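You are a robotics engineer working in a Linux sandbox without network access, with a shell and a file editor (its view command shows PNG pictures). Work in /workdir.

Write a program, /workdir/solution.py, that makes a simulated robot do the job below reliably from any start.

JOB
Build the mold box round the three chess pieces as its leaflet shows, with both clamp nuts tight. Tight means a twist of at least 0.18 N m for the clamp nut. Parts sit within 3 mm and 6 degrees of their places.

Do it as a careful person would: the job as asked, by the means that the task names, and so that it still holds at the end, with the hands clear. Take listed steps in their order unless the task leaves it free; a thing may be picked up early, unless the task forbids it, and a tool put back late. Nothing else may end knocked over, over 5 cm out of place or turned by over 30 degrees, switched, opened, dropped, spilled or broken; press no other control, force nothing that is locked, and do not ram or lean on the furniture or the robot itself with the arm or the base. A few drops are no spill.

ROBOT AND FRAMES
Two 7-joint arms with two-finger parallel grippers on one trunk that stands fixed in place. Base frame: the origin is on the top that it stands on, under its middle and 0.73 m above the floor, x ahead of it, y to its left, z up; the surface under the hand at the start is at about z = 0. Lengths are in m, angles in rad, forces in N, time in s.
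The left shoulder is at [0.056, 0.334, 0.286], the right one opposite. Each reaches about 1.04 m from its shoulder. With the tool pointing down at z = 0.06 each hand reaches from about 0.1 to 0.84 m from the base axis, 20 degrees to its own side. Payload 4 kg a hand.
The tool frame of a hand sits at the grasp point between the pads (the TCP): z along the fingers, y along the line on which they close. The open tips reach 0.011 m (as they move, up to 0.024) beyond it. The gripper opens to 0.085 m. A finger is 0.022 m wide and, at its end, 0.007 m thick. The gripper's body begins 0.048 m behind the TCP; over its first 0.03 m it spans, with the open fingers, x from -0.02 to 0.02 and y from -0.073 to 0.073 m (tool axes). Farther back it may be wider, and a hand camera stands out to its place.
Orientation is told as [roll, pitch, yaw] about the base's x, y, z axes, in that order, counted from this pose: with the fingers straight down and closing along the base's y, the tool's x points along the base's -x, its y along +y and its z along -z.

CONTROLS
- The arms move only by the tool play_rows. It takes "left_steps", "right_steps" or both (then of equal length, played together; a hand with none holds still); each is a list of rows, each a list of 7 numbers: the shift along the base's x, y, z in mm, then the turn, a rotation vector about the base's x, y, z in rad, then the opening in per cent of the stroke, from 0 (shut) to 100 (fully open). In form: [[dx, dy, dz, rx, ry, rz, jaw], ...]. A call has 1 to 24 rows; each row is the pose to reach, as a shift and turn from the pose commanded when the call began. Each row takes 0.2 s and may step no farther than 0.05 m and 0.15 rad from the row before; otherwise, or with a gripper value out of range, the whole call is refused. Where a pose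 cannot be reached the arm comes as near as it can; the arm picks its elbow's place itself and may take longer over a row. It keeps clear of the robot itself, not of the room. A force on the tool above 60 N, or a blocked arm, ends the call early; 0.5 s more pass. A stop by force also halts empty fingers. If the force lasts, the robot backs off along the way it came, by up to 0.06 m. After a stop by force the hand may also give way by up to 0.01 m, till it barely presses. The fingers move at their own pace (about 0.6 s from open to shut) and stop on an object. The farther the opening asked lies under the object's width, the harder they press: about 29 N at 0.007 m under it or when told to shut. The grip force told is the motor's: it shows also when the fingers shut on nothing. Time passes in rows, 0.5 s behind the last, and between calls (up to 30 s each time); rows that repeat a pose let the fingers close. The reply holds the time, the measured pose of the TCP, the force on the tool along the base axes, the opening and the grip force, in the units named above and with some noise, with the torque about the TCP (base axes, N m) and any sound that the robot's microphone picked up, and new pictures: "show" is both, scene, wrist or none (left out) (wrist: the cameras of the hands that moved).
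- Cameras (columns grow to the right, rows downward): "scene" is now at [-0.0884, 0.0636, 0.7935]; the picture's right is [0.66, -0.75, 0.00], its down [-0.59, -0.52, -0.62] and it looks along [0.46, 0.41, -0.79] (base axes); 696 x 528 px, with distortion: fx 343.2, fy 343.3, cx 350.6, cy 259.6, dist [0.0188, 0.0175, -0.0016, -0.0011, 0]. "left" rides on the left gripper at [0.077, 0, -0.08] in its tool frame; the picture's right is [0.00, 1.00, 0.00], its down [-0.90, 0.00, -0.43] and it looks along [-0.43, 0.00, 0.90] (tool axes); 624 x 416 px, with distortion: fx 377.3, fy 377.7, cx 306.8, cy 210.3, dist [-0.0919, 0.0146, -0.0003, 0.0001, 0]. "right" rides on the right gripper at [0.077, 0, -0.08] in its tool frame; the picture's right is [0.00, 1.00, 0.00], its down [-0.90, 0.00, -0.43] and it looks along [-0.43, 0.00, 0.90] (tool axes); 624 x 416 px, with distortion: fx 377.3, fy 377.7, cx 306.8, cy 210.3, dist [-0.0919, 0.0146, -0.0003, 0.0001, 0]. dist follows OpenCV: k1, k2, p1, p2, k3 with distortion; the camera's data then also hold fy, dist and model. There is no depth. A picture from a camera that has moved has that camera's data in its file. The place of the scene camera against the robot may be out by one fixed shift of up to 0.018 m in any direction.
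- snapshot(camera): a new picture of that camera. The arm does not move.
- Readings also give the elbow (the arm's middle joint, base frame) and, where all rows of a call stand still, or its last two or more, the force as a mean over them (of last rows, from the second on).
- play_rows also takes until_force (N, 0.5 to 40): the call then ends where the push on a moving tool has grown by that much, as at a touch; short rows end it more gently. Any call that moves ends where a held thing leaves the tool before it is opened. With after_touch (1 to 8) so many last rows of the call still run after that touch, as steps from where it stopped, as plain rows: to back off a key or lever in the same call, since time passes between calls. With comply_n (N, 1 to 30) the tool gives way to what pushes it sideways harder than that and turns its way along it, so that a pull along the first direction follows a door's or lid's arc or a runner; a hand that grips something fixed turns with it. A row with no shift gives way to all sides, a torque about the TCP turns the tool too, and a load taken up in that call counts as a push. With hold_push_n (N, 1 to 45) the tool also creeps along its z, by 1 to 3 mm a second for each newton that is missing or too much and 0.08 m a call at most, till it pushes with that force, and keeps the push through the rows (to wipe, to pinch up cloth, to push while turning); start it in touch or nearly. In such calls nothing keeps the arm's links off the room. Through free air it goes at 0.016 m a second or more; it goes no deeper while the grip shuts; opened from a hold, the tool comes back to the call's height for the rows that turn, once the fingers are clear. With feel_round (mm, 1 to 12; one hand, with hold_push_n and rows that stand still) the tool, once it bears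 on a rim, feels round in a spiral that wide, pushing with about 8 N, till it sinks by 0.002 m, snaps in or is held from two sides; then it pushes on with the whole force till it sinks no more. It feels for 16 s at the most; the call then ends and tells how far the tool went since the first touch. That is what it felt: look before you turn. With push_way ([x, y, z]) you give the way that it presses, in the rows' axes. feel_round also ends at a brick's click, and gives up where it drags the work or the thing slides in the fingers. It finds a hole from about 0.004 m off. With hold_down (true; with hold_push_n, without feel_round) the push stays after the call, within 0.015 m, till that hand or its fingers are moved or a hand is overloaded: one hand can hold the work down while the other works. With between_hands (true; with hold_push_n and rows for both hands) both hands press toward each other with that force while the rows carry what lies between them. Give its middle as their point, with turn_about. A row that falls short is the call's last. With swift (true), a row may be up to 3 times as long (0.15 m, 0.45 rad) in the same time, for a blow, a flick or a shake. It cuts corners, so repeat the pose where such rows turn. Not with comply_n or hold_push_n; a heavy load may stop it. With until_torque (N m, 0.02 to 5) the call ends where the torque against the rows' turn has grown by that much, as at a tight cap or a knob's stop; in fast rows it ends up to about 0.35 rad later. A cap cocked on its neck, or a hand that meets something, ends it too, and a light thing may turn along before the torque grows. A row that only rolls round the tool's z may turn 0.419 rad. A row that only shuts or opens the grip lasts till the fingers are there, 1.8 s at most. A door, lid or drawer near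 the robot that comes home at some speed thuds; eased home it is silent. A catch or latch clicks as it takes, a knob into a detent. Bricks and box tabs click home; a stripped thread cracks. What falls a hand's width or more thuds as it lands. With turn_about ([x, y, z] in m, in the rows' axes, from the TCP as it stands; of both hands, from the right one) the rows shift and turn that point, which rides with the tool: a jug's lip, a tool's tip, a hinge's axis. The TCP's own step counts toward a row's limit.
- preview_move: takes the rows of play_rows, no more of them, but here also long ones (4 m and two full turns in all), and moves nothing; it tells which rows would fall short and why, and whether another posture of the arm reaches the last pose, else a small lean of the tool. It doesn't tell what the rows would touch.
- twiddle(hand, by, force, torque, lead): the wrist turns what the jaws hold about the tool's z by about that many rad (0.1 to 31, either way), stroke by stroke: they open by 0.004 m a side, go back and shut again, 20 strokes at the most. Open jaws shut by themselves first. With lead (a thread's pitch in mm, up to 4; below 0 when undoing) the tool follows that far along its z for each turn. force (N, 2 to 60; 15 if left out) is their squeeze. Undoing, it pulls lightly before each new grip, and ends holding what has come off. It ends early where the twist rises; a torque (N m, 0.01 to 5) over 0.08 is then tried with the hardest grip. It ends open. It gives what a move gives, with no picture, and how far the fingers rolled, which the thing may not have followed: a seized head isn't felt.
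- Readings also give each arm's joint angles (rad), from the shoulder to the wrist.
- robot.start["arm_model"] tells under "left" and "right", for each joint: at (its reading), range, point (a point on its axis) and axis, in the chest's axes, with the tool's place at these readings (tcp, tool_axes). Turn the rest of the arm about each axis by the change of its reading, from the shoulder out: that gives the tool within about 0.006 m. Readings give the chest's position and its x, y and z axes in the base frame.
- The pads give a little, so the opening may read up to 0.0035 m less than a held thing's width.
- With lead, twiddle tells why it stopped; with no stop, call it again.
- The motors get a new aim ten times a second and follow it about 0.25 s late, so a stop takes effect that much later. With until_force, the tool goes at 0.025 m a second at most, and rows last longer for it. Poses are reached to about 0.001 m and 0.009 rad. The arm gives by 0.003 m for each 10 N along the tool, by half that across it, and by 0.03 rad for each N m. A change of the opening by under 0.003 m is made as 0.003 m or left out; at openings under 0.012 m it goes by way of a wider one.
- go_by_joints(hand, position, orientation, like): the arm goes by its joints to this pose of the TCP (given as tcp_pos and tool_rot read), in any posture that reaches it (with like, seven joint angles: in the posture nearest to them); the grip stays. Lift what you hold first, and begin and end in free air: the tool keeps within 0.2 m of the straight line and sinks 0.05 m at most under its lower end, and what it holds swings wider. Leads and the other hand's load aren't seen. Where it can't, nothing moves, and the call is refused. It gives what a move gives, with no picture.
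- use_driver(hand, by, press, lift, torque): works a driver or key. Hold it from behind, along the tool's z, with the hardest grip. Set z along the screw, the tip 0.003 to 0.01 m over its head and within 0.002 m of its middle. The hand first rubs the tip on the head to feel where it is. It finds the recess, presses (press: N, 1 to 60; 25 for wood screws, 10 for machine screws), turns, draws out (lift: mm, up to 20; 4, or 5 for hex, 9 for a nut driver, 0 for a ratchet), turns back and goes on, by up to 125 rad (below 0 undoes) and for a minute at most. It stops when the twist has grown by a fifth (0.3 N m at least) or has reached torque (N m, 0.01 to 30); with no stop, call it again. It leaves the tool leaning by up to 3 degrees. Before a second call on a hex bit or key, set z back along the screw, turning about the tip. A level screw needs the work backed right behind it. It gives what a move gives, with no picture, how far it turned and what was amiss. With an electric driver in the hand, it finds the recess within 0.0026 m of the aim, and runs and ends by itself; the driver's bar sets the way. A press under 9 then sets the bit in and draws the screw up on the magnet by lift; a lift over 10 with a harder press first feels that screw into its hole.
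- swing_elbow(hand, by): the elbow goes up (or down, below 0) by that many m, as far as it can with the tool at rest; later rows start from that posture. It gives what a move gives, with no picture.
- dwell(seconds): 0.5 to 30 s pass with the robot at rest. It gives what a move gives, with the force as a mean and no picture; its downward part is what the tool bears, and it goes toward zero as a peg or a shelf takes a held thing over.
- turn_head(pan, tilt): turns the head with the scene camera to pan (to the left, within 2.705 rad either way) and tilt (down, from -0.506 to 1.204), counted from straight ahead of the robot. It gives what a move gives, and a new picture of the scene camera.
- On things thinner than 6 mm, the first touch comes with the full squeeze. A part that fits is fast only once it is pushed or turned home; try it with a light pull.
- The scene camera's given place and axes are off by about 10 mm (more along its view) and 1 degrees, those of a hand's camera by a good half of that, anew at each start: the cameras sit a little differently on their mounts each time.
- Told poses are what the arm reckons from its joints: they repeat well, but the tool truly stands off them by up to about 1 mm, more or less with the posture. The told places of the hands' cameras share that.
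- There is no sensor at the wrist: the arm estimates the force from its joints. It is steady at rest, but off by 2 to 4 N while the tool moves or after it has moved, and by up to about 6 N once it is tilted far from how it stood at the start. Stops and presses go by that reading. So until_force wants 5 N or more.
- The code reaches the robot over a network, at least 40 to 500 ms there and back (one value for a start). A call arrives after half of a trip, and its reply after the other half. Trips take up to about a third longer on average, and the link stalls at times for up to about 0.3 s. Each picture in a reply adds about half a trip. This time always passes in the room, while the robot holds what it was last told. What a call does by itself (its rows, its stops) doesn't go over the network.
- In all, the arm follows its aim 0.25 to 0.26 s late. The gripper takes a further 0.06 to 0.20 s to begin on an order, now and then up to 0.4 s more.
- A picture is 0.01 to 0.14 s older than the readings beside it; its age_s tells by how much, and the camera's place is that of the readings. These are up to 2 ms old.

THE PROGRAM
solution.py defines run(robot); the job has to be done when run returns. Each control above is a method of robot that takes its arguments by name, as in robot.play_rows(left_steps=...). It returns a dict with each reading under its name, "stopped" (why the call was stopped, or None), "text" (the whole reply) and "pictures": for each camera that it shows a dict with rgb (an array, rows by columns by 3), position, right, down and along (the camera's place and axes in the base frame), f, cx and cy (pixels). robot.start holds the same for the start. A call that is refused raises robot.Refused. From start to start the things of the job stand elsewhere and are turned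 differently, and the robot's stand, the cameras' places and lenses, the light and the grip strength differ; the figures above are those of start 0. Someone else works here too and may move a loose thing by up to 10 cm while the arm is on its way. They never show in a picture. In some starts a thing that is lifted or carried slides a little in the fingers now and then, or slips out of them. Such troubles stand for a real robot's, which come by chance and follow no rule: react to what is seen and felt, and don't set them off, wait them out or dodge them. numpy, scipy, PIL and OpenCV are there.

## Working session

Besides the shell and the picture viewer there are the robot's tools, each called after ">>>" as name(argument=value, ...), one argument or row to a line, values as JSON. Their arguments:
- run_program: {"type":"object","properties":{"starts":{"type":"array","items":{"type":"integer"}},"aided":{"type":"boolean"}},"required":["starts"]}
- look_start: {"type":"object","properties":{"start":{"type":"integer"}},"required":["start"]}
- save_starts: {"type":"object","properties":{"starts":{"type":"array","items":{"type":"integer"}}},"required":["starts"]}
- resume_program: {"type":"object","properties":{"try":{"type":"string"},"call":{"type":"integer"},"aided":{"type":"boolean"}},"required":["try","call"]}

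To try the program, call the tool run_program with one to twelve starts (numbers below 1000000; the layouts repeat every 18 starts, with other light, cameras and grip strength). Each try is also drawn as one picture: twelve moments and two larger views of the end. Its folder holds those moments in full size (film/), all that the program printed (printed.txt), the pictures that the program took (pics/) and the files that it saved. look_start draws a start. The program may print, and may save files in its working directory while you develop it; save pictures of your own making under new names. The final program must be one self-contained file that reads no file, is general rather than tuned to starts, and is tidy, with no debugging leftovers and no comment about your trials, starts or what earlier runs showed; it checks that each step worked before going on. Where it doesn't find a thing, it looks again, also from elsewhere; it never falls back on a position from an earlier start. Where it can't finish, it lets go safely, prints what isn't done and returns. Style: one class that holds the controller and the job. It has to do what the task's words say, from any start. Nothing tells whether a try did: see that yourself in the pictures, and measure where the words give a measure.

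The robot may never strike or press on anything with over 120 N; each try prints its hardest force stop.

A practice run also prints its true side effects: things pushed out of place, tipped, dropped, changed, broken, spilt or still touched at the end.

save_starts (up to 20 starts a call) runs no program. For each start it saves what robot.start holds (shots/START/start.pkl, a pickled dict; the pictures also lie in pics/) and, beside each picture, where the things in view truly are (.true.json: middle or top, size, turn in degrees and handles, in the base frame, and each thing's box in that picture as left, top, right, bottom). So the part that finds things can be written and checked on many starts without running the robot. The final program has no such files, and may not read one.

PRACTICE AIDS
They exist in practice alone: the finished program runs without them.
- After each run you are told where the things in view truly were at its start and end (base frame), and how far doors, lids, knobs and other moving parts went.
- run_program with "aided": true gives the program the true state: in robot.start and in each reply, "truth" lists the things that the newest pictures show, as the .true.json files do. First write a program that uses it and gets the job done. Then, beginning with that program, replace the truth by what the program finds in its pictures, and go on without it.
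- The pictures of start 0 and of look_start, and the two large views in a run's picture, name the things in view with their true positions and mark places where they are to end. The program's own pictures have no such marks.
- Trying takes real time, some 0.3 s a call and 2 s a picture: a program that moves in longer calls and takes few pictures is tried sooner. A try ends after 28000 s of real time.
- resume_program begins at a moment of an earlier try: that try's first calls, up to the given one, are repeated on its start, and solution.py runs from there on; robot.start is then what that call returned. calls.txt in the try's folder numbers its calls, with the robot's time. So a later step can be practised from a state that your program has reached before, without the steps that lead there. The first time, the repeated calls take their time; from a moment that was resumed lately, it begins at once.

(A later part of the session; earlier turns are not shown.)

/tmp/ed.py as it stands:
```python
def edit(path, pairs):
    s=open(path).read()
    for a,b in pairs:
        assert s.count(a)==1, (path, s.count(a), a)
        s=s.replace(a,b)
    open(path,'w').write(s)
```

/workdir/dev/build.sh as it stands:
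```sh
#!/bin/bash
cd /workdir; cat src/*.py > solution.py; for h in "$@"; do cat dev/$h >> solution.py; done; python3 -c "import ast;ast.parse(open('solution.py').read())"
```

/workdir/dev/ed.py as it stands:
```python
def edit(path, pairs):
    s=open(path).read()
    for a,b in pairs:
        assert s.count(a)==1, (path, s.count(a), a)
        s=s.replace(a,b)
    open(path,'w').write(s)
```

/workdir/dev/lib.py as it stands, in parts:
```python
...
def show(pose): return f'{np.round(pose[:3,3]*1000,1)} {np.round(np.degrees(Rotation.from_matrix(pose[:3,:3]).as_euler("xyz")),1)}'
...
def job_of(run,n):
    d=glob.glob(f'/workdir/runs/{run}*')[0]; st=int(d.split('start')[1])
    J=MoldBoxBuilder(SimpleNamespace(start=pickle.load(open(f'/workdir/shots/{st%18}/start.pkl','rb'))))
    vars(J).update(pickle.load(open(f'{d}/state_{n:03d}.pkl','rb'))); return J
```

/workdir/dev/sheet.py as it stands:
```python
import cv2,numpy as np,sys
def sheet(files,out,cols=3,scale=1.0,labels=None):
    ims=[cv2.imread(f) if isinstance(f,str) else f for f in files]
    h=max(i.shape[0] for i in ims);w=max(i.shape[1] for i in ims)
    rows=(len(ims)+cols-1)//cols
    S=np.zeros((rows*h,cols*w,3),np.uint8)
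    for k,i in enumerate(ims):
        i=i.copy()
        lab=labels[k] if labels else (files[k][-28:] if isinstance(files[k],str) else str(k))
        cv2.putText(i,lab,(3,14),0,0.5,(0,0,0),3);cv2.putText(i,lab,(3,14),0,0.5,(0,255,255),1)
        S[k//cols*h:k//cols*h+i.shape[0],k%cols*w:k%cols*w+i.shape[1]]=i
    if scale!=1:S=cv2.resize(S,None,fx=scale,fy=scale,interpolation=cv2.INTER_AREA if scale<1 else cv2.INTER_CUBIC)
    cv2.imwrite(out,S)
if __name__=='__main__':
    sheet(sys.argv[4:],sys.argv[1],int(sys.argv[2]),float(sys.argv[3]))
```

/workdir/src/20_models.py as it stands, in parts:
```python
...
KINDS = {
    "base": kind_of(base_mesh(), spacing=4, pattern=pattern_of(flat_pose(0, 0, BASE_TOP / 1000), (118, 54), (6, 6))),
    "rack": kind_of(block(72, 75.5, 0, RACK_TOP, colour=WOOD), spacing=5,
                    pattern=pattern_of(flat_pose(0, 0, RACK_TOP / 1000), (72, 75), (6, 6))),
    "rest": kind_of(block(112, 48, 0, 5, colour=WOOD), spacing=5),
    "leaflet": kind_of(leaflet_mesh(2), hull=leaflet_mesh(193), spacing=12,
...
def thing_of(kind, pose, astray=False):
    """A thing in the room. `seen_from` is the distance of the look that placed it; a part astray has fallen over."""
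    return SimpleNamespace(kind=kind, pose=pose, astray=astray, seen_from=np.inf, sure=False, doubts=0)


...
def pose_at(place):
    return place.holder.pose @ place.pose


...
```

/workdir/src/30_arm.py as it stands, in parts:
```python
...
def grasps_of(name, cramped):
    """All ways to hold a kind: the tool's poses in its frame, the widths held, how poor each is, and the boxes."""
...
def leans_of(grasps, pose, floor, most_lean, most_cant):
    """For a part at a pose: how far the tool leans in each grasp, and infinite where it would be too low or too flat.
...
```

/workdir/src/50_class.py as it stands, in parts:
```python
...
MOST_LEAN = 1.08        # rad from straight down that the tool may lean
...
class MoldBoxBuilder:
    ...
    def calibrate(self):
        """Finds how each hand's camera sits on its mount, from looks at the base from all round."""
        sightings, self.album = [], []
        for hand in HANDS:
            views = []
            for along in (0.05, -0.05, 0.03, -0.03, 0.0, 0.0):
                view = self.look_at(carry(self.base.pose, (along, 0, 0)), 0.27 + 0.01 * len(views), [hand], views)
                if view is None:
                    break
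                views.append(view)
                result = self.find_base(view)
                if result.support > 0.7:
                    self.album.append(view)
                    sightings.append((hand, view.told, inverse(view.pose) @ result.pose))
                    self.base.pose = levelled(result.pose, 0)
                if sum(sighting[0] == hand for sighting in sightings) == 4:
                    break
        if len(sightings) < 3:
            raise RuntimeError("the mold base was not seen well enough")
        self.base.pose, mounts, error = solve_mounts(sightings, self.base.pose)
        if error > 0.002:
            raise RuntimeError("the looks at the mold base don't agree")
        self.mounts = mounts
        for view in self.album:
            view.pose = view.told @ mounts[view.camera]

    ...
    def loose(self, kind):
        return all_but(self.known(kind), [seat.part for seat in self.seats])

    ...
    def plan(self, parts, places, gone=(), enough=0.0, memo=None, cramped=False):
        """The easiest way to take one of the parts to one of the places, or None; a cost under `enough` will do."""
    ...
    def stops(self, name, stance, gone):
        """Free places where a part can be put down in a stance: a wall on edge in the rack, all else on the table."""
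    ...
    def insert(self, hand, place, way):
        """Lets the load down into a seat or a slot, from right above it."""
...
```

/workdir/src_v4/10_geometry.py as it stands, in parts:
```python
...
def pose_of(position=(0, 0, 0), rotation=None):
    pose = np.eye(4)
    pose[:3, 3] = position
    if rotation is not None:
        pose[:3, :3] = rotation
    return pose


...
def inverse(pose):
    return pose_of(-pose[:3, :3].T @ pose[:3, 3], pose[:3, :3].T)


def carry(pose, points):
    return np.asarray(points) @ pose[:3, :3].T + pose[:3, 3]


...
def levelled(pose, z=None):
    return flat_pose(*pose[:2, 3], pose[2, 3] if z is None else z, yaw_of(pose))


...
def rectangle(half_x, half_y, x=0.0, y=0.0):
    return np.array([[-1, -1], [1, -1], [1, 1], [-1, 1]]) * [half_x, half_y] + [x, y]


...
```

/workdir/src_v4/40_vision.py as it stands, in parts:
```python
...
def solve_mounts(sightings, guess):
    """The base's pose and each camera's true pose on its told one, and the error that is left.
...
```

```bash
cd /workdir && cat dev/hook.py && cat dev/lib.py && cat dev/lg.sh && ls dev && ls runs/030_start91 | head -30
```

```text
# ======== DEV HOOK (not part of the final program) ========
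import time as _time, traceback as _tb, pickle as _pickle
np.set_printoptions(precision=3, suppress=True, linewidth=200)
_NAMES = {"base": "mold base", "rook": "resin rook", "bishop": "resin bishop", "pawn": "resin pawn", "post": "corner post",
          "frame": "top frame", "nut": "clamp nut", "long wall": "long wall", "short wall": "short wall", "leaflet": "leaflet"}
def _show(pose):
    return f'{np.round(pose[:3,3]*1000,1)} {np.round(np.degrees(Rotation.from_matrix(pose[:3,:3]).as_euler("xyz")),1)}'
_S = SimpleNamespace(job=None, n=0, truth={}, view=0, cpu=_time.process_time(), drawn=0, wall=_time.time())
def _log(*a):
    print(f'[{_S.n:3d} t{_S.job.readings["t"]:.0f} c{_time.process_time()-_S.cpu:.0f} w{_time.time()-_S.wall:.0f}]', *a, flush=True)
class _Robot:
    def __init__(s, r): s.r = r; s.start = r.start; s.Refused = r.Refused; s.note(r.start)
    def note(s, reply):
        if reply.get("truth"): _S.truth = reply["truth"]
    def __getattr__(s, name):
        def f(**k):
            _S.n += 1
            reply = getattr(s.r, name)(**k); s.note(reply)
            if name == "twiddle": _log("   tw", round(k["by"], 2), k["torque"], reply.get("fingers rolled"), reply.get("strokes"), reply.get(k["hand"] + "_grip_force"))
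            if name == "play_rows" and "feel_round" in k: _log("   feel", reply["text"][-200:].replace("\n", " | "))
            if reply.get("sound") or "sound" in reply.get("text", "") or "heard" in reply.get("text", ""): _log("   SOUND", reply.get("sound"), reply["text"][-160:].replace("\n", " | "))
            if reply.get("stopped"):
                h = k.get("hand") or ("left" if "left_steps" in k else "right")
                _log("   stopped", name, reply["stopped"], reply.get(h + "_tcp_pos"), reply.get(h + "_ft_force"), reply.get(h + "_gripper_width"))
            return reply
        return f
def _err(thing, pose=None):
    pose = thing.pose if pose is None else pose
    if thing.kind not in _NAMES: return ""
    m = carry(pose, KINDS[thing.kind].middle)
    ts = [t for t in _S.truth if t["name"] == _NAMES.get(thing.kind)]
    if thing.kind == "leaflet": m = carry(pose, (0, 0.0965, 0.1325))
    if not ts: return ""
    t = min(ts, key=lambda t: np.linalg.norm(m - t["centre"]))
    return f'err {np.round((m - t["centre"]) * 1000, 1)} yaw {(np.degrees(yaw_of(pose)) - t["yaw"] + 180) % 360 - 180:.0f} tilt {t["tilt"]}'
def _draw(view, bodies, name, others=()):
    im = cv2.resize(np.clip(view.rgb[..., ::-1], 0, 255).astype("u1"), None, fx=1.5, fy=1.5, interpolation=cv2.INTER_CUBIC)
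    for k, (m, p) in enumerate(bodies):
        for q in outline(view, m, p, list(others) + bodies[:k] + bodies[k+1:]).pixels:
            cv2.circle(im, tuple(np.round((q + 0.5) * 1.5 - 0.5).astype(int)), 1, (0, 0, 255), -1)
    cv2.imwrite(f"d{_S.n:03d}_{name}.jpg", im)
def _wrap(name, after):
    old = getattr(MoldBoxBuilder, name)
    def new(self, *a, **k):
        t = _time.process_time(); r = old(self, *a, **k); _S.cpu += _time.process_time() - _time.process_time()
        after(self, r, *a, **k); return r
    setattr(MoldBoxBuilder, name, new)
def _things(self, *a, **k):
    for t in self.things: _log("  ", t.kind, _show(t.pose), t.sure, _err(t))
_wrap("get_bearings", lambda s, r: (_log("mounts", {h: _show(m) for h, m in s.mounts.items()}), _things(s)))
_wrap("survey", _things)
_wrap("find_base", lambda s, r, v: _log("find_base", v.camera, _show(r.pose), round(r.support, 2), r.count, round(r.miss, 2)))
_wrap("unwind", lambda s, r, h, *a: _log("unwind", h, np.round(s.joints(h), 2)))
_wrap("swing", lambda s, r, h, *a: r or _log("SWING refused", h, a))
_wrap("travel", lambda s, r, h, g: _log("travel", h, np.round(g[:3, 3], 3), np.round(tool_angles(g), 2), "J", np.round(s.joints(h), 2)))
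def _say(p):
    if not p: return "NONE"
    a, b = p.part.pose @ p.grasp, p.place.holder.pose @ p.way @ p.grasp
    return f"{p.part.kind} {p.part.pose[:2, 3].round(3)} {p.cost:.2f} {p.hand} lean {np.degrees(np.arccos(-a[2,2])):.0f}/{np.degrees(np.arccos(-b[2,2])):.0f} w{p.width*1000:.0f} {'CRAMPED' * p.cramped} -> {p.place.holder.kind} {pose_at(p.place)[:3,3].round(3)} tilt {np.degrees(tilt_of(p.place.pose)):.0f}"
_wrap("plan_for", lambda s, r, *a: _log("plan", _say(r)))
_wrap("approach", lambda s, r, *a: _log("approached", _say(r)))
_wrap("measure", lambda s, r, p, v: (_log("measure", p.kind, r, _show(p.pose), _err(p)), _draw(v, [body_of(p)], "measure", s.bodies(p))))
_wrap("pick", lambda s, r, p: _log("picked", p.part.kind, "width", s.width(p.hand), "grip", _show(p.part.grip)))
_wrap("feel_grip", lambda s, r, h, v: (_log("  grip", _show(s.load.grip), round(r.support, 2), r.count, round(r.miss, 2), "w", s.width(h), _err(s.load, r.pose)),
      _draw(v, [(face_of(s.load), r.pose)], "grip", s.bodies(s.load))))
_wrap("track", lambda s, r, h, *a: _log("  track", h.kind, r, _show(h.pose), _err(h)))
_wrap("insert", lambda s, r, h, p, w: _log("inserted", p.kind, p.holder.kind, s.readings[h + "_ft_force"]))
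_wrap("fill", lambda s, r, seats: _AID and _log("filled", [(t["name"], np.round(1000 * carry(inverse(s.base.pose), t["centre"]), 1), t["tilt"], t["foot_top_z"]) for t in _S.truth if t["name"] == _NAMES[seats[0].kind]]))
def _tr(self, *names):
    return [(t["name"][-5:], np.round(1000 * carry(inverse(self.base.pose), t["centre"]), 1).tolist(), t["yaw"], t["tilt"]) for t in _S.truth if t["name"] in names]
_wrap("sits", lambda s, r, seat, v: r or (_log("  sits", seat.kind, seat.pose[:2, 3], r), r is False and _draw(v, [(KINDS[seat.kind].face, seat.part.pose)], "sits_" + seat.kind[:4], s.bodies(seat.part))))
_wrap("inspect", lambda s, r: _log("inspected"))
_wrap("twiddle", lambda s, r, h, turns, torque: (_log("twiddle", h, turns, torque, r, _show(s.tool(h))), _AID and (s.call("snapshot", camera=h), _log("     ", _tr(s, "clamp nut", "top frame", "mold base")))))
_wrap("deliver", lambda s, r, h, p, w: _log("delivered", p.kind, p.holder.kind, _show(pose_at(p))))
_wrap("press_home", lambda s, r, h, seat: _log("pressed", s.tool(h)[2, 3].round(4), s.readings[h + "_ft_force"]))
_wrap("tighten", lambda s, r, seat: _log("TIGHTEN", seat.pose[0, 3], r))
_wrap("crank", lambda s, r, h: _log("  crank"))
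TIME_LIMIT = 2800
_wrap("seek", lambda s, r, k: _log("sought", k))
_wrap("examine", lambda s, r, names, spots, *a: _log("examined", names, spots[16].round(3)))
_wrap("settle", lambda s, r, name, pose: _log("SETTLE", name, _show(pose), "astray" * s.things[-1].astray, _err(s.things[-1])))
_wrap("forget", lambda s, r, p: _log("  forget", p.kind, p.pose[:3, 3].round(3)))
def _dump(self, *a):
    state = {k: v for k, v in vars(self).items() if k not in ("robot", "overview", "album")}
    state["readings"] = {k: v for k, v in state["readings"].items() if k not in ("pictures", "truth")}
    _pickle.dump(state, open(f"state_{_S.n:03d}.pkl", "wb"))
_wrap("advance", _dump)
_adv = MoldBoxBuilder.advance
def _advance(self):
    try: return _adv(self)
    except Exception as e:
        _log("TROUBLE", repr(e))
        if not isinstance(e, RuntimeError): _tb.print_exc(file=__import__("sys").stdout)
        raise
MoldBoxBuilder.advance = _advance
_oldshows = shows_part
def shows_part(view, part, others):
    before = part.pose; r = _oldshows(view, part, others)
    _log("  shows", part.kind, r, np.round(1000 * (part.pose - before)[:3, 3], 1), _err(part))
    if not r: _draw(view, [body_of(part)], "shows", others)
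    return r
_AID = False
_RESUME = None
_look = MoldBoxBuilder.look
def _looked(self, camera, picture=None):
    view = _look(self, camera, picture)
    state = dict(n=_S.n, camera=camera, pose=view.pose, told=view.told, cast=np.median(self.casts[camera], axis=0), things=[dict(vars(t)) for t in self.things],
                 load=self.load and dict(vars(self.load)), tool=camera in HANDS and self.tool(camera), width=camera in HANDS and self.width(camera), truth=_S.truth)
    with open("looks.pkl", "ab") as f: _pickle.dump(state, f)
    return view
MoldBoxBuilder.look = _looked
def run(robot):
    global _AID
    print("wall", _time.strftime("%H:%M:%S"), __import__("os").getcwd())
    _AID = bool(robot.start.get("truth"))
    if _RESUME:
        import base64, zlib
        _S.job = MoldBoxBuilder.__new__(MoldBoxBuilder)
        vars(_S.job).update(_pickle.loads(zlib.decompress(base64.b64decode(_RESUME[1]))), robot=_Robot(robot), overview=[], album=[])
        _S.job.readings.update(robot.start); _S.n = _RESUME[0]
        if "_after_resume" in globals(): _after_resume(_S.job)
    else:
        _S.job = MoldBoxBuilder(_Robot(robot))
    try: _S.job.run()
    except Exception: _tb.print_exc(file=__import__("sys").stdout)
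    _log("end")
    print(" " * 2500 * (not _RESUME) + "end")
import glob,json,pickle,sys,time
sys.path.insert(0,'/workdir/dev')
exec(''.join(open(f).read() for f in sorted(glob.glob('/workdir/src/*.py'))))
from sheet import sheet
np.set_printoptions(precision=4,suppress=True,linewidth=200)
def load_pic(path):
    p=json.load(open(path[:-4]+'.json')); p['rgb']=cv2.imread(path)[...,::-1].copy(); return p
def draw(view,bodies,others=(),scale=2,crop=False,size=400):
    os_=[outline(view,m,p,list(others)) for m,p in bodies]
    px=np.vstack([o.pixels for o in os_]+[np.zeros((0,2))])
    im=np.clip(view.rgb[...,::-1],0,255).astype('u1')
    if crop and len(px):
        c=(px.max(0)+px.min(0))/2; s=max(40,np.ptp(px,axis=0).max()*0.6); scale=size/2/s
        im=cv2.warpAffine(im,np.array([[scale,0,size/2-c[0]*scale],[0,scale,size/2-c[1]*scale]]),(size,size),flags=cv2.INTER_CUBIC); px=(px-c)*scale+size/2
    else:
        im=cv2.resize(im,None,fx=scale,fy=scale,interpolation=cv2.INTER_CUBIC); px=(px+0.5)*scale-0.5
    for p in px: cv2.circle(im,tuple(np.round(p).astype(int)),1 if scale>1.3 else 0,(0,0,255),-1)
    return im
def show(pose): return f'{np.round(pose[:3,3]*1000,1)} {np.round(np.degrees(Rotation.from_matrix(pose[:3,:3]).as_euler("xyz")),1)}'
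def load_view(path):
    p=load_pic(path); return view_of(p,colour_cast(p['rgb']))
def load_looks(run):
    """views with the job's state at each look of a run"""
    run=glob.glob(f'/workdir/runs/{run}*')[0]
    out=[]; f=open(f'{run}/looks.pkl','rb')
    pics={p[:-5]+'.png':json.load(open(p))['position'] for p in sorted(glob.glob(f'{run}/pics/*.json')) if 'true' not in p}
    used=set()
    while True:
        try: s=pickle.load(f)
        except EOFError: break
        c=[p for p,q in pics.items() if np.abs(np.array(q)-s['told'][:3,3]).max()<1e-6 and s['camera'] in p.split('/')[-1]]
        s['file']=([p for p in c if p not in used and '/000_' not in p] or c)[0]; used.add(s['file']); out.append(s)
    return out
def view_at(s):
    v=view_of(load_pic(s['file']),s['cast']); v.pose=s['pose']; v.camera=s['camera']; v.yaw=0
    assert np.abs(v.told-s['told']).max()<1e-3
    if s['camera'] in HANDS: v.fingers=[(finger_mesh(s['width']),s['tool'])]
    return v
def job_at(s,start=7):
    J=MoldBoxBuilder(SimpleNamespace(start=pickle.load(open(f'/workdir/shots/{start%18}/start.pkl','rb'))))
    J.things=[SimpleNamespace(**{'astray':False,'doubts':0,**t}) for t in s['things']]; b=J.known('base')
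    if b: J.base.pose=b[0].pose; J.things=[J.base]+all_but(J.things,b)
    J.mounts={h:np.eye(4) for h in HANDS}
    J.parked={h:np.vstack([rod(J.arms[h].shoulder,J.arms[h].shoulder+[0,0,0.4],0.07),rod(J.resting_pose(h,1.6*g,0.27,0)[:3,3]+[0,0,0.08],J.resting_pose(h,1.6*g,0.27,0)[:3,3]+[0,0,0.3],0.11)]) for h,g in zip(HANDS,(1,-1))}
    if b: J.area=np.vstack([carry(t.pose,KINDS[t.kind].mesh.points)[:,:2] for t in J.things if t.kind!='leaflet'])
    for seat in J.seats:
        seat.part=next((t for t in J.known(seat.kind) if np.linalg.norm(t.pose[:3,3]-pose_at(seat)[:3,3])<0.003),None)
    if s['camera'] in HANDS:
        h=s['camera']; J.active=h; J.load=s['load'] and SimpleNamespace(**{'astray':False,**s['load']})
        J.readings[h+'_tcp_pos']=s['tool'][:3,3]; J.readings[h+'_tool_rot']=tool_angles(s['tool']); J.readings[h+'_gripper_width']=s['width']
    return J
def job_of(run,n):
    d=glob.glob(f'/workdir/runs/{run}*')[0]; st=int(d.split('start')[1])
    J=MoldBoxBuilder(SimpleNamespace(start=pickle.load(open(f'/workdir/shots/{st%18}/start.pkl','rb'))))
    vars(J).update(pickle.load(open(f'{d}/state_{n:03d}.pkl','rb'))); return J
#!/bin/bash
# lg.sh RUN FROM TO [width]
grep -v "travel\|unwind\|forget" /workdir/runs/$1*/printed.txt | awk -F'[][]' -v a=$2 -v b=$3 '{split($2,x," "); if (x[1]>=a && x[1]<=b) print}' | sed -E 's/ t[0-9]+ c[0-9]+ w[0-9]+//; s/stopped play_rows stopped in row ([0-9]+) \((left|right) hand\): the force on the tool changed by as much as was asked; the commanded pose now lies on the row.s line, as far along as the tool got/TOUCH row \1/; s/ +/ /g' | cut -c1-${4:-170}
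ba.pkl
ba.py
basefit.pkl
build.sh
colours.py
drops.py
ed.py
fall.py
fitbase.py
fitparts.py
fitrack.py
hook.py
keep.py
lay.py
lg.sh
lib.py
lib0.py
nut1.py
nutA.py
nutB.py
nutC.py
nutD.py
nutE.py
nutF.py
nutG.py
rectpieces.py
res.py
resume.py
resume_look.py
sheet.py
slides.py
stat.py
t1.py
t10.py
t11.py
t12.py
t13.py
t14.py
t15.py
t16.py
t17.py
t18.py
t19.py
t2.py
t20.py
t21.py
t22.py
t23.py
t24.py
t25.py
t26.py
t27.py
t3.py
t30.py
t31.py
t32.py
t33.py
t34.py
t35.py
t36.py
t37.py
t38.py
t39.py
t4.py
t40.py
t41.py
t42.py
t43.py
t44.py
t45.py
t46.py
t5.py
t6.py
t7.py
t8.py
t9.py
vis0.py
x_drop.py
x_giveup.py
x_short.py
x_wall.py
calls.txt
film
film.png
looks.pkl
pics
printed.txt
solution.py
```

View /workdir/v/a.jpg

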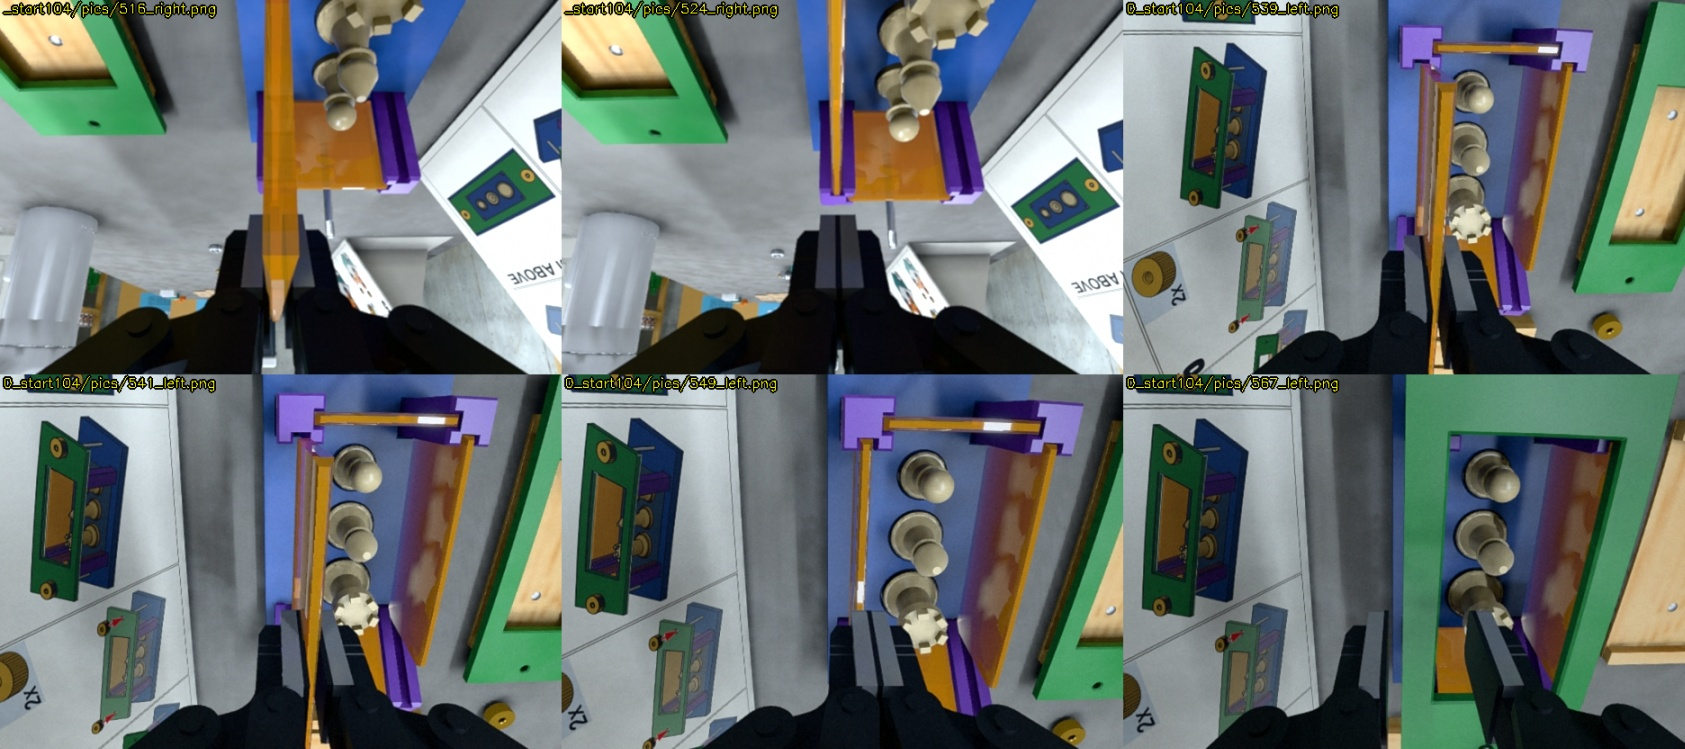

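```bash
cd /workdir && grep -E "find_base|mounts|TROUBLE" runs/030_start91/printed.txt | head -24 | cut -c1-200; cat > dev/t47.py <<'EOF'
# calibration residuals per sighting for many runs
import sys; sys.path.insert(0,'/workdir/dev')
from lib import *
import re
for run in sorted(glob.glob('/workdir/runs/029*')+glob.glob('/workdir/runs/030*')):
    name=run.split('/')[-1]
    lines=[l for l in open(run+'/printed.txt') if 'find_base' in l or 'mounts' in l or 'TROUBLE' in l]
    looks={s['n']:s for s in pickle.load(open(run+'/_l.pkl','rb'))} if False else None
    f=open(run+'/looks.pkl','rb'); looks={}
    for _ in range(20):
        try: s=pickle.load(f)
        except EOFError: break
        looks[s['n']]=s
    sight=[]
    for l in lines:
        if 'find_base' not in l: break
        n=int(l[1:4]); m=re.findall(r'\[([^\]]*)\]',l); p=np.array(m[1].split(),float)/1000; e=np.array(m[2].split(),float)
        sup=float(l.split(']')[-1].split()[0])
        pose=pose_of(p,Rotation.from_euler('xyz',e,degrees=True).as_matrix()); s=looks[n]
        if sup>0.7: sight.append((s['camera'],s['told'],inverse(s['pose'])@pose)); last=pose
    base,mounts,err=solve_mounts(sight,levelled(last,0))[:3]
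    corners=np.c_[rectangle(0.1,0.05),np.zeros(4)]
    e=[np.linalg.norm(carry(t@mounts[h]@s,corners)-carry(base,corners),axis=1).mean()*1000 for h,t,s in sight]
    print(name,''.join(h[0] for h,_,_ in sight),np.round(e,1))
EOF
python3 dev/t47.py
```

```text
[ 11 t41 c7 w49] find_base left [371.1 434.7 -11.1] [  0.4  -0.  -90.2] 1.0 402 0.2
[ 15 t51 c8 w59] find_base left [371.3 425.9 -11.1] [ -0.1   0.4 -90.2] 1.0 443 0.25
[ 17 t55 c8 w64] find_base left [367.1 427.3 -11. ] [  0.4  -0.5 -90.1] 0.99 439 0.21
[ 19 t60 c8 w69] find_base left [374.2 428.  -11.1] [  0.4   0.5 -90.1] 0.99 490 0.27
[ 25 t82 c9 w87] find_base right [369.4 430.8  -0.1] [ -0.4  -0.2 -90.2] 1.0 343 0.15
[ 29 t99 c10 w100] find_base right [374.  432.2   3.6] [  0.2   0.2 -90.4] 0.96 357 0.29
[ 33 t115 c11 w112] find_base right [369.5 433.1   0.9] [ -0.2   0.1 -90.2] 1.0 466 0.18
[ 36 t120 c11 w117] find_base right [369.9 430.6   1.6] [ -0.4  -0.6 -90.1] 0.98 476 0.22
[ 36 t120 c11 w117] TROUBLE RuntimeError("the looks at the mold base don't agree")
[ 47 t156 c18 w152] find_base left [371.1 434.6 -10.7] [  0.2  -0.  -90.2] 1.0 372 0.2
[ 51 t167 c18 w162] find_base left [371.5 425.7 -11. ] [ -0.1   0.4 -90.2] 1.0 443 0.24
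[ 53 t171 c19 w168] find_base left [367.  427.2 -10.8] [  0.4  -0.5 -90.1] 0.99 441 0.22
[ 55 t176 c19 w174] find_base left [374.3 428.1 -11.4] [  0.4   0.4 -90.2] 1.0 489 0.26
[ 61 t200 c20 w195] find_base right [369.4 431.    0.1] [ -0.3  -0.1 -90.2] 1.0 335 0.15
[ 65 t217 c21 w212] find_base right [373.8 432.2   3.9] [  0.1   0.1 -90.4] 0.97 359 0.27
[ 69 t232 c22 w225] find_base right [369.3 432.8   1.1] [ -0.2   0.1 -90.2] 1.0 469 0.18
[ 71 t236 c23 w230] find_base right [369.7 430.9   1.6] [ -0.5  -0.5 -90.1] 0.99 476 0.22
[ 71 t236 c23 w230] TROUBLE RuntimeError("the looks at the mold base don't agree")
[ 82 t269 c30 w267] find_base left [370.9 434.8 -10.8] [  0.2   0.  -90.1] 1.0 387 0.19
[ 86 t280 c30 w277] find_base left [371.6 425.8 -11.1] [ -0.1   0.4 -90.2] 1.0 442 0.25
[ 88 t283 c31 w280] find_base left [366.8 427.3 -10.9] [  0.4  -0.5 -90.1] 0.98 438 0.22
[ 90 t288 c31 w285] find_base left [374.4 427.9 -11.3] [  0.5   0.4 -90.1] 0.99 488 0.27
[ 96 t312 c32 w305] find_base right [369.6 431.   -0.1] [ -0.3  -0.1 -90.2] 1.0 329 0.15
[100 t330 c33 w321] find_base right [373.7 432.4   3.5] [  0.1   0.2 -90.4] 0.98 354 0.25
029_start72 llllrrrr [0.6 0.6 0.6 0.3 0.5 0.4 0.5 1.2]
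029_start73 llllrrrr [0.6 0.4 0.7 0.4 0.3 0.8 0.6 0.6]
029_start75 llllrrrr [0.8 1.  0.8 1.  0.6 1.8 0.9 1.1]
029_start76 llllrrrr [0.8 0.7 0.5 0.8 0.7 0.6 0.8 1.4]
029_start78 llllrrrr [0.4 0.3 0.3 0.2 0.3 0.5 0.3 0.6]
029_start80 llllrrrr [0.7 0.4 0.5 0.4 0.5 0.6 0.5 0.7]
029_start81 llllrrrr [0.8 0.5 0.5 0.7 0.4 0.8 0.4 0.8]
029_start82 llllrrrr [0.9 0.4 1.  1.  0.8 1.1 0.7 0.9]
029_start83 llllrrrr [0.9 0.5 0.7 0.7 0.5 0.7 0.8 0.6]
029_start84 llllrrrr [0.9 0.3 0.5 0.6 0.3 0.8 0.8 0.7]
029_start85 llllrrrr [0.4 0.7 1.  0.9 0.5 1.2 0.7 0.6]
029_start87 llllrrrr [0.6 0.8 0.9 0.7 0.9 0.5 0.9 0.7]
030_start103 llllrrrr [1.2 0.7 1.5 1.2 0.5 0.7 1.2 1.8]
030_start104 llllrrrr [0.4 0.4 0.5 0.5 0.3 0.8 0.4 0.5]
030_start105 llllrrrr [0.4 0.8 0.4 0.4 0.5 0.6 0.4 0.2]
030_start106 llllrrrr [0.6 0.6 1.1 0.9 0.7 1.8 1.3 0.6]
030_start90 llllrrrr [0.3 0.3 0.2 0.4 0.3 1.1 0.4 1. ]
030_start91 llllrrrr [1.2 0.8 1.2 1.  0.9 2.3 0.9 1.8]
030_start93 llllrrrr [0.4 0.6 0.4 0.7 0.3 1.4 1.  0.9]
030_start94 llllrrrr [1.2 1.2 1.  1.1 1.  1.  1.6 1.9]
030_start95 llllrrrr [0.5 0.5 0.7 0.7 0.4 0.5 0.6 0.5]
030_start96 llllrrrr [1.2 1.  1.2 1.  1.  1.2 1.3 1.1]
030_start97 llllrrrr [0.4 0.7 0.8 0.6 0.5 0.7 0.5 0.7]
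030_start98 llllrrrr [1.3 0.6 0.8 0.8 0.6 1.  0.7 1.2]
```

```bash
cd /workdir && python3 - <<'EOF'
exec(open('/workdir/dev/ed.py').read())
edit('src/50_class.py',[("        if error > 0.002:\n","        if error > 0.004:\n")])
EOF
for r in 95 98 90 94; do echo "== $r"; grep -E "TROUBLE|GIVE UP|plan short|approached short|SETTLE short|stopped" runs/030_start$r/printed.txt | sed -E 's/ t[0-9]+ c[0-9]+ w[0-9]+//; s/stopped play_rows stopped in row ([0-9]+) \((left|right) hand\): the force on the tool changed by as much as was asked; the commanded pose now lies on the row.s line, as far along as the tool got/TOUCH row \1/' | awk '/GIVE UP short/{f=1} f' | head -12 | cut -c1-190; done
```

```text
== 95
[416] GIVE UP short wall
[416] TROUBLE RuntimeError('the short wall has shifted in the fingers')
[434] SETTLE short wall [ 306.8 -186.4    2.6] [89.6 -0.2 75.5] astray err [-0.2  0.8 -0.2] yaw 0 tilt 90
[434] plan short wall [ 0.307 -0.186] 2.70 left lean 0/0 w61 CRAMPED -> table [ 0.241 -0.121  0.003] tilt 90
[436] approached short wall [ 0.307 -0.186] 2.68 left lean 0/0 w61 CRAMPED -> table [ 0.241 -0.121  0.003] tilt 90
[441] TROUBLE RuntimeError('the fingers did not close on the short wall')
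[458] SETTLE short wall [ 323.8 -240.7    3.8] [-90.8   0.8 -14.7] astray err [-0.4  1.3  0.4] yaw -90 tilt 90
[458] plan short wall [ 0.324 -0.241] 3.00 right lean 1/1 w62 CRAMPED -> table [ 0.451 -0.242  0.004] tilt 91
[461] approached short wall [ 0.324 -0.242] 2.98 right lean 1/1 w62 CRAMPED -> table [ 0.451 -0.242  0.004] tilt 91
[480] SETTLE short wall [ 450.4 -241.2    2.5] [-89.6   0.1 -75.1] astray err [-0.7  0.8 -0.2] yaw -90 tilt 90
[480] plan short wall [ 0.45  -0.241] 2.72 right lean 0/0 w62 CRAMPED -> table [ 0.451 -0.241  0.003] tilt 90
[482] approached short wall [ 0.451 -0.241] 2.70 right lean 0/0 w62 CRAMPED -> table [ 0.451 -0.241  0.003] tilt 90
== 98
[219] GIVE UP short wall
[219] TROUBLE RuntimeError('the short wall has shifted in the fingers')
[236] SETTLE short wall [ 278.8 -196.3    3.1] [90.1  0.9 20.6] astray err [-1.4  0.6  0. ] yaw 1 tilt 90
[236] plan short wall [ 0.279 -0.196] 2.73 left lean 1/1 w62 CRAMPED -> table [ 0.341 -0.13   0.003] tilt 90
[238] approached short wall [ 0.279 -0.196] 2.71 left lean 1/1 w62 CRAMPED -> table [ 0.341 -0.13   0.003] tilt 90
[243] TROUBLE RuntimeError('the fingers did not close on the short wall')
[260] SETTLE short wall [ 327.3 -237.3    2.8] [-88.8  -0.7 110.1] astray err [-0.8  1.1  0.5] yaw 90 tilt 90
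[260] plan short wall [ 0.327 -0.237] 3.25 right lean 1/1 w61 CRAMPED -> table [ 0.431 -0.195  0.003] tilt 89
[263] approached short wall [ 0.329 -0.238] 3.21 right lean 1/1 w61 CRAMPED -> table [ 0.431 -0.195  0.003] tilt 89
[268]    stopped play_rows stopped in row 2 (right hand): the force on the tool passed its limit at 60 N (the readings are from after the stop); the commanded pose is now the measured one [0
[268] TROUBLE RuntimeError('the fingers did not close on the short wall')
[285] SETTLE short wall [ 281.9 -201.     2.8] [ -90.     0.5 -160.3] astray err [-0.7  0.9 -0.2] yaw -179 tilt 90
== 90
[247] GIVE UP short wall
[247] TROUBLE RuntimeError('the short wall has shifted in the fingers')
[251]    TOUCH row 8 [0.3686, 0.1298, 0.0703] [1.5, -1.2, 3.9] 0.0048
[263] SETTLE short wall [383.9 129.2   2.9] [ 90.1   0.4 -91.2] astray err [ 0.9 -0.1 -0.2] yaw 180 tilt 90
[263] plan short wall [0.384 0.129] 2.74 left lean 0/0 w62 CRAMPED -> table [0.497 0.143 0.003] tilt 90
[265] approached short wall [0.384 0.13 ] 2.72 left lean 0/0 w62 CRAMPED -> table [0.497 0.143 0.003] tilt 90
[284] SETTLE short wall [496.7 143.3   3.4] [ 90.8   0.1 -91. ] astray err [ 0.7 -0.1 -0.1] yaw -180 tilt 90
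[284] plan short wall [0.497 0.143] 2.67 left lean 1/1 w61 CRAMPED -> table [0.497 0.143 0.003] tilt 91
[286] approached short wall [0.497 0.143] 2.64 left lean 1/1 w61 CRAMPED -> table [0.497 0.143 0.003] tilt 91
[303] SETTLE short wall [466.3 114.    2.7] [ 90.    0.4 178.9] astray err [-0.1  0.  -0.3] yaw 90 tilt 90
[303] plan short wall [0.466 0.114] 2.65 left lean 0/0 w61 CRAMPED -> table [0.465 0.113 0.003] tilt 90
[305] approached short wall [0.466 0.115] 2.63 left lean 0/0 w61 CRAMPED -> table [0.465 0.113 0.003] tilt 90
== 94
[496] GIVE UP short wall
[496] TROUBLE RuntimeError('the short wall has shifted in the fingers')
[503]    TOUCH row 7 [0.4409, 0.3428, 0.0814] [-2.9, 0.0, 0.9] 0.0023
[513] SETTLE short wall [460.9 322.1   2.9] [  90.1    0.7 -137.3] astray err [-0.1 -0.1 -0.1] yaw -179 tilt 90
[513] plan short wall [0.461 0.322] 2.81 left lean 1/1 w61 CRAMPED -> table [0.444 0.337 0.003] tilt 90
[515] approached short wall [0.462 0.321] 2.78 left lean 1/1 w61 CRAMPED -> table [0.444 0.337 0.003] tilt 90
[533] SETTLE short wall [443.8 337.2   3.3] [  90.5    0.4 -137.2] astray err [-0.3 -0.1 -0. ] yaw 180 tilt 90
[533] plan short wall [0.444 0.337] 2.80 left lean 1/1 w61 CRAMPED -> table [0.444 0.337 0.003] tilt 91
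[535] approached short wall [0.445 0.337] 2.78 left lean 1/1 w61 CRAMPED -> table [0.444 0.337 0.003] tilt 91
[553] SETTLE short wall [401.4 383.    2.6] [89.4  0.2 43.1] astray err [ 0.6 -0.6 -0.1] yaw 0 tilt 90
[553] plan short wall [0.401 0.383] 2.78 left lean 1/1 w61 CRAMPED -> table [0.402 0.382 0.003] tilt 89
[555] approached short wall [0.402 0.382] 2.76 left lean 1/1 w61 CRAMPED -> table [0.402 0.382 0.003] tilt 89
```

```bash
cd /workdir && dev/build.sh hook.py && python3 -c "import ast;ast.parse(open('solution.py').read())" && tail -3 solution.py
```

```text
    except Exception: _tb.print_exc(file=__import__("sys").stdout)
    _log("end")
    print(" " * 2500 * (not _RESUME) + "end")
```

```bash
cd /workdir && cat > dev/t48.py <<'EOF'
import sys; sys.path.insert(0,'/workdir/dev')
from lib import *
J=job_of('030_start95',434)
part=[p for p in J.loose('short wall') if p.astray][0]
print(show(part.pose))
seats=[s for s in J.seats if s.kind=='short wall' and not s.part]
print('direct',J.plan([part],seats))
for stance in KINDS['short wall'].stances:
    st=J.stops('short wall',stance,[part])
    ok=[s for s in st if J.plan([thing_of('short wall',pose_at(s),s.astray)],seats,[part],9,{})]
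    print(np.round(stance,1).tolist(),len(st),len(ok),J.plan([part],ok) is not None, J.plan([part],st) is not None)
g=grasps_of('short wall',False)
print(len(g.poses),np.unique(g.widths,return_counts=True))
l=leans_of(g,part.pose,0,MOST_LEAN,0.7)
print([(g.widths[k],round(np.degrees(l[k]))) for k in np.flatnonzero(l<np.inf)])
print([ (t.kind,t.astray,t.pose[:3,3]) for t in J.things if 'wall' in t.kind])
EOF
python3 -W ignore dev/t48.py; sed -n 436,445p runs/030_start95/calls.txt | cut -c1-260
```

```text
[ 306.8 -186.4    2.6] [89.6 -0.2 75.5]
direct None
[[1.0, 0.0, 0.0], [0.0, 1.0, 0.0], [0.0, 0.0, 1.0]] 1 1 False False
[[0.0, 0.0, 1.0], [0.0, 1.0, 0.0], [-1.0, 0.0, 0.0]] 1 0 False False
[[1.0, 0.0, 0.0], [0.0, 0.0, -1.0], [0.0, 1.0, 0.0]] 36 0 False True
2288 (array([0.005, 0.061, 0.062]), array([ 272, 1152,  864]))
[(np.float64(0.061), 50), (np.float64(0.061), 51), (np.float64(0.061), 40), (np.float64(0.061), 41), (np.float64(0.061), 40), (np.float64(0.061), 41), (np.float64(0.061), 30), (np.float64(0.061), 31), (np.float64(0.061), 30), (np.float64(0.061), 31), (np.float64(0.061), 20), (np.float64(0.061), 21), (np.float64(0.061), 20), (np.float64(0.061), 21), (np.float64(0.061), 10), (np.float64(0.061), 11), (np.float64(0.061), 10), (np.float64(0.061), 11), (np.float64(0.061), 1), (np.float64(0.061), 1), (np.float64(0.061), 1), (np.float64(0.061), 1), (np.float64(0.061), 1), (np.float64(0.061), 1), (np.float64(0.061), 1), (np.float64(0.061), 1), (np.float64(0.061), 11), (np.float64(0.061), 10), (np.float64(0.061), 11), (np.float64(0.061), 10), (np.float64(0.061), 21), (np.float64(0.061), 20), (np.float64(0.061), 21), (np.float64(0.061), 20), (np.float64(0.061), 31), (np.float64(0.061), 30), (np.float64(0.061), 31), (np.float64(0.061), 30), (np.float64(0.061), 41), (np.float64(0.061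), 40), (np.float64(0.061), 41), (np.float64(0.061), 40), (np.float64(0.061), 51), (np.float64(0.061), 50), (np.float64(0.061), 50), (np.float64(0.061), 51), (np.float64(0.061), 40), (np.float64(0.061), 41), (np.float64(0.061), 40), (np.float64(0.061), 41), (np.float64(0.061), 30), (np.float64(0.061), 31), (np.float64(0.061), 30), (np.float64(0.061), 31), (np.float64(0.061), 20), (np.float64(0.061), 21), (np.float64(0.061), 20), (np.float64(0.061), 21), (np.float64(0.061), 10), (np.float64(0.061), 11), (np.float64(0.061), 10), (np.float64(0.061), 11), (np.float64(0.061), 1), (np.float64(0.061), 1), (np.float64(0.061), 1), (np.float64(0.061), 1), (np.float64(0.061), 1), (np.float64(0.061), 1), (np.float64(0.061), 1), (np.float64(0.061), 1), (np.float64(0.061), 11), (np.float64(0.061), 10), (np.float64(0.061), 11), (np.float64(0.061), 10), (np.float64(0.061), 21), (np.float64(0.061), 20), (np.float64(0.061), 21), (np.float64(0.061), 20), (np.float64(0.061), 31), (np.float64(0.061), 30), (np.float64(0.061), 31), (np.float64(0.061), 30), (np.float64(0.061), 41), (np.float64(0.061), 40), (np.float64(0.061), 41), (np.float64(0.061), 40), (np.float64(0.061), 51), (np.float64(0.061), 50), (np.float64(0.062), 1), (np.float64(0.062), 1), (np.float64(0.062), 1), (np.float64(0.062), 1), (np.float64(0.062), 11), (np.float64(0.062), 11), (np.float64(0.062), 11), (np.float64(0.062), 11), (np.float64(0.062), 21), (np.float64(0.062), 21), (np.float64(0.062), 21), (np.float64(0.062), 21), (np.float64(0.062), 31), (np.float64(0.062), 31), (np.float64(0.062), 31), (np.float64(0.062), 31), (np.float64(0.062), 41), (np.float64(0.062), 41), (np.float64(0.062), 41), (np.float64(0.062), 41), (np.float64(0.062), 51), (np.float64(0.062), 51), (np.float64(0.062), 1), (np.float64(0.062), 1), (np.float64(0.062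), 1), (np.float64(0.062), 1), (np.float64(0.062), 1), (np.float64(0.062), 1), (np.float64(0.062), 1), (np.float64(0.062), 1), (np.float64(0.062), 11), (np.float64(0.062), 11), (np.float64(0.062), 11), (np.float64(0.062), 11), (np.float64(0.062), 21), (np.float64(0.062), 21), (np.float64(0.062), 21), (np.float64(0.062), 21), (np.float64(0.062), 31), (np.float64(0.062), 31), (np.float64(0.062), 31), (np.float64(0.062), 31), (np.float64(0.062), 41), (np.float64(0.062), 41), (np.float64(0.062), 41), (np.float64(0.062), 41), (np.float64(0.062), 51), (np.float64(0.062), 51), (np.float64(0.062), 11), (np.float64(0.062), 11), (np.float64(0.062), 11), (np.float64(0.062), 11), (np.float64(0.062), 21), (np.float64(0.062), 21), (np.float64(0.062), 21), (np.float64(0.062), 21), (np.float64(0.062), 31), (np.float64(0.062), 31), (np.float64(0.062), 31), (np.float64(0.062), 31), (np.float64(0.062), 41), (np.float64(0.062), 41), (np.float64(0.062), 41), (np.float64(0.062), 41), (np.float64(0.062), 51), (np.float64(0.062), 51)]
[('long wall', False, array([0.3752, 0.246 , 0.004 ])), ('short wall', False, array([0.3754, 0.286 , 0.004 ])), ('long wall', False, array([0.3755, 0.326 , 0.004 ])), ('short wall', True, array([ 0.3068, -0.1864,  0.0026]))]
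436 1120.0 s snapshot
437 1121.9 s play_rows
438 1126.3 s play_rows
439 1126.5 s snapshot
440 1128.2 s play_rows
441 1130.2 s play_rows
442 1132.0 s play_rows
443 1134.9 s play_rows
444 1136.4 s play_rows
445 1139.1 s play_rows
```

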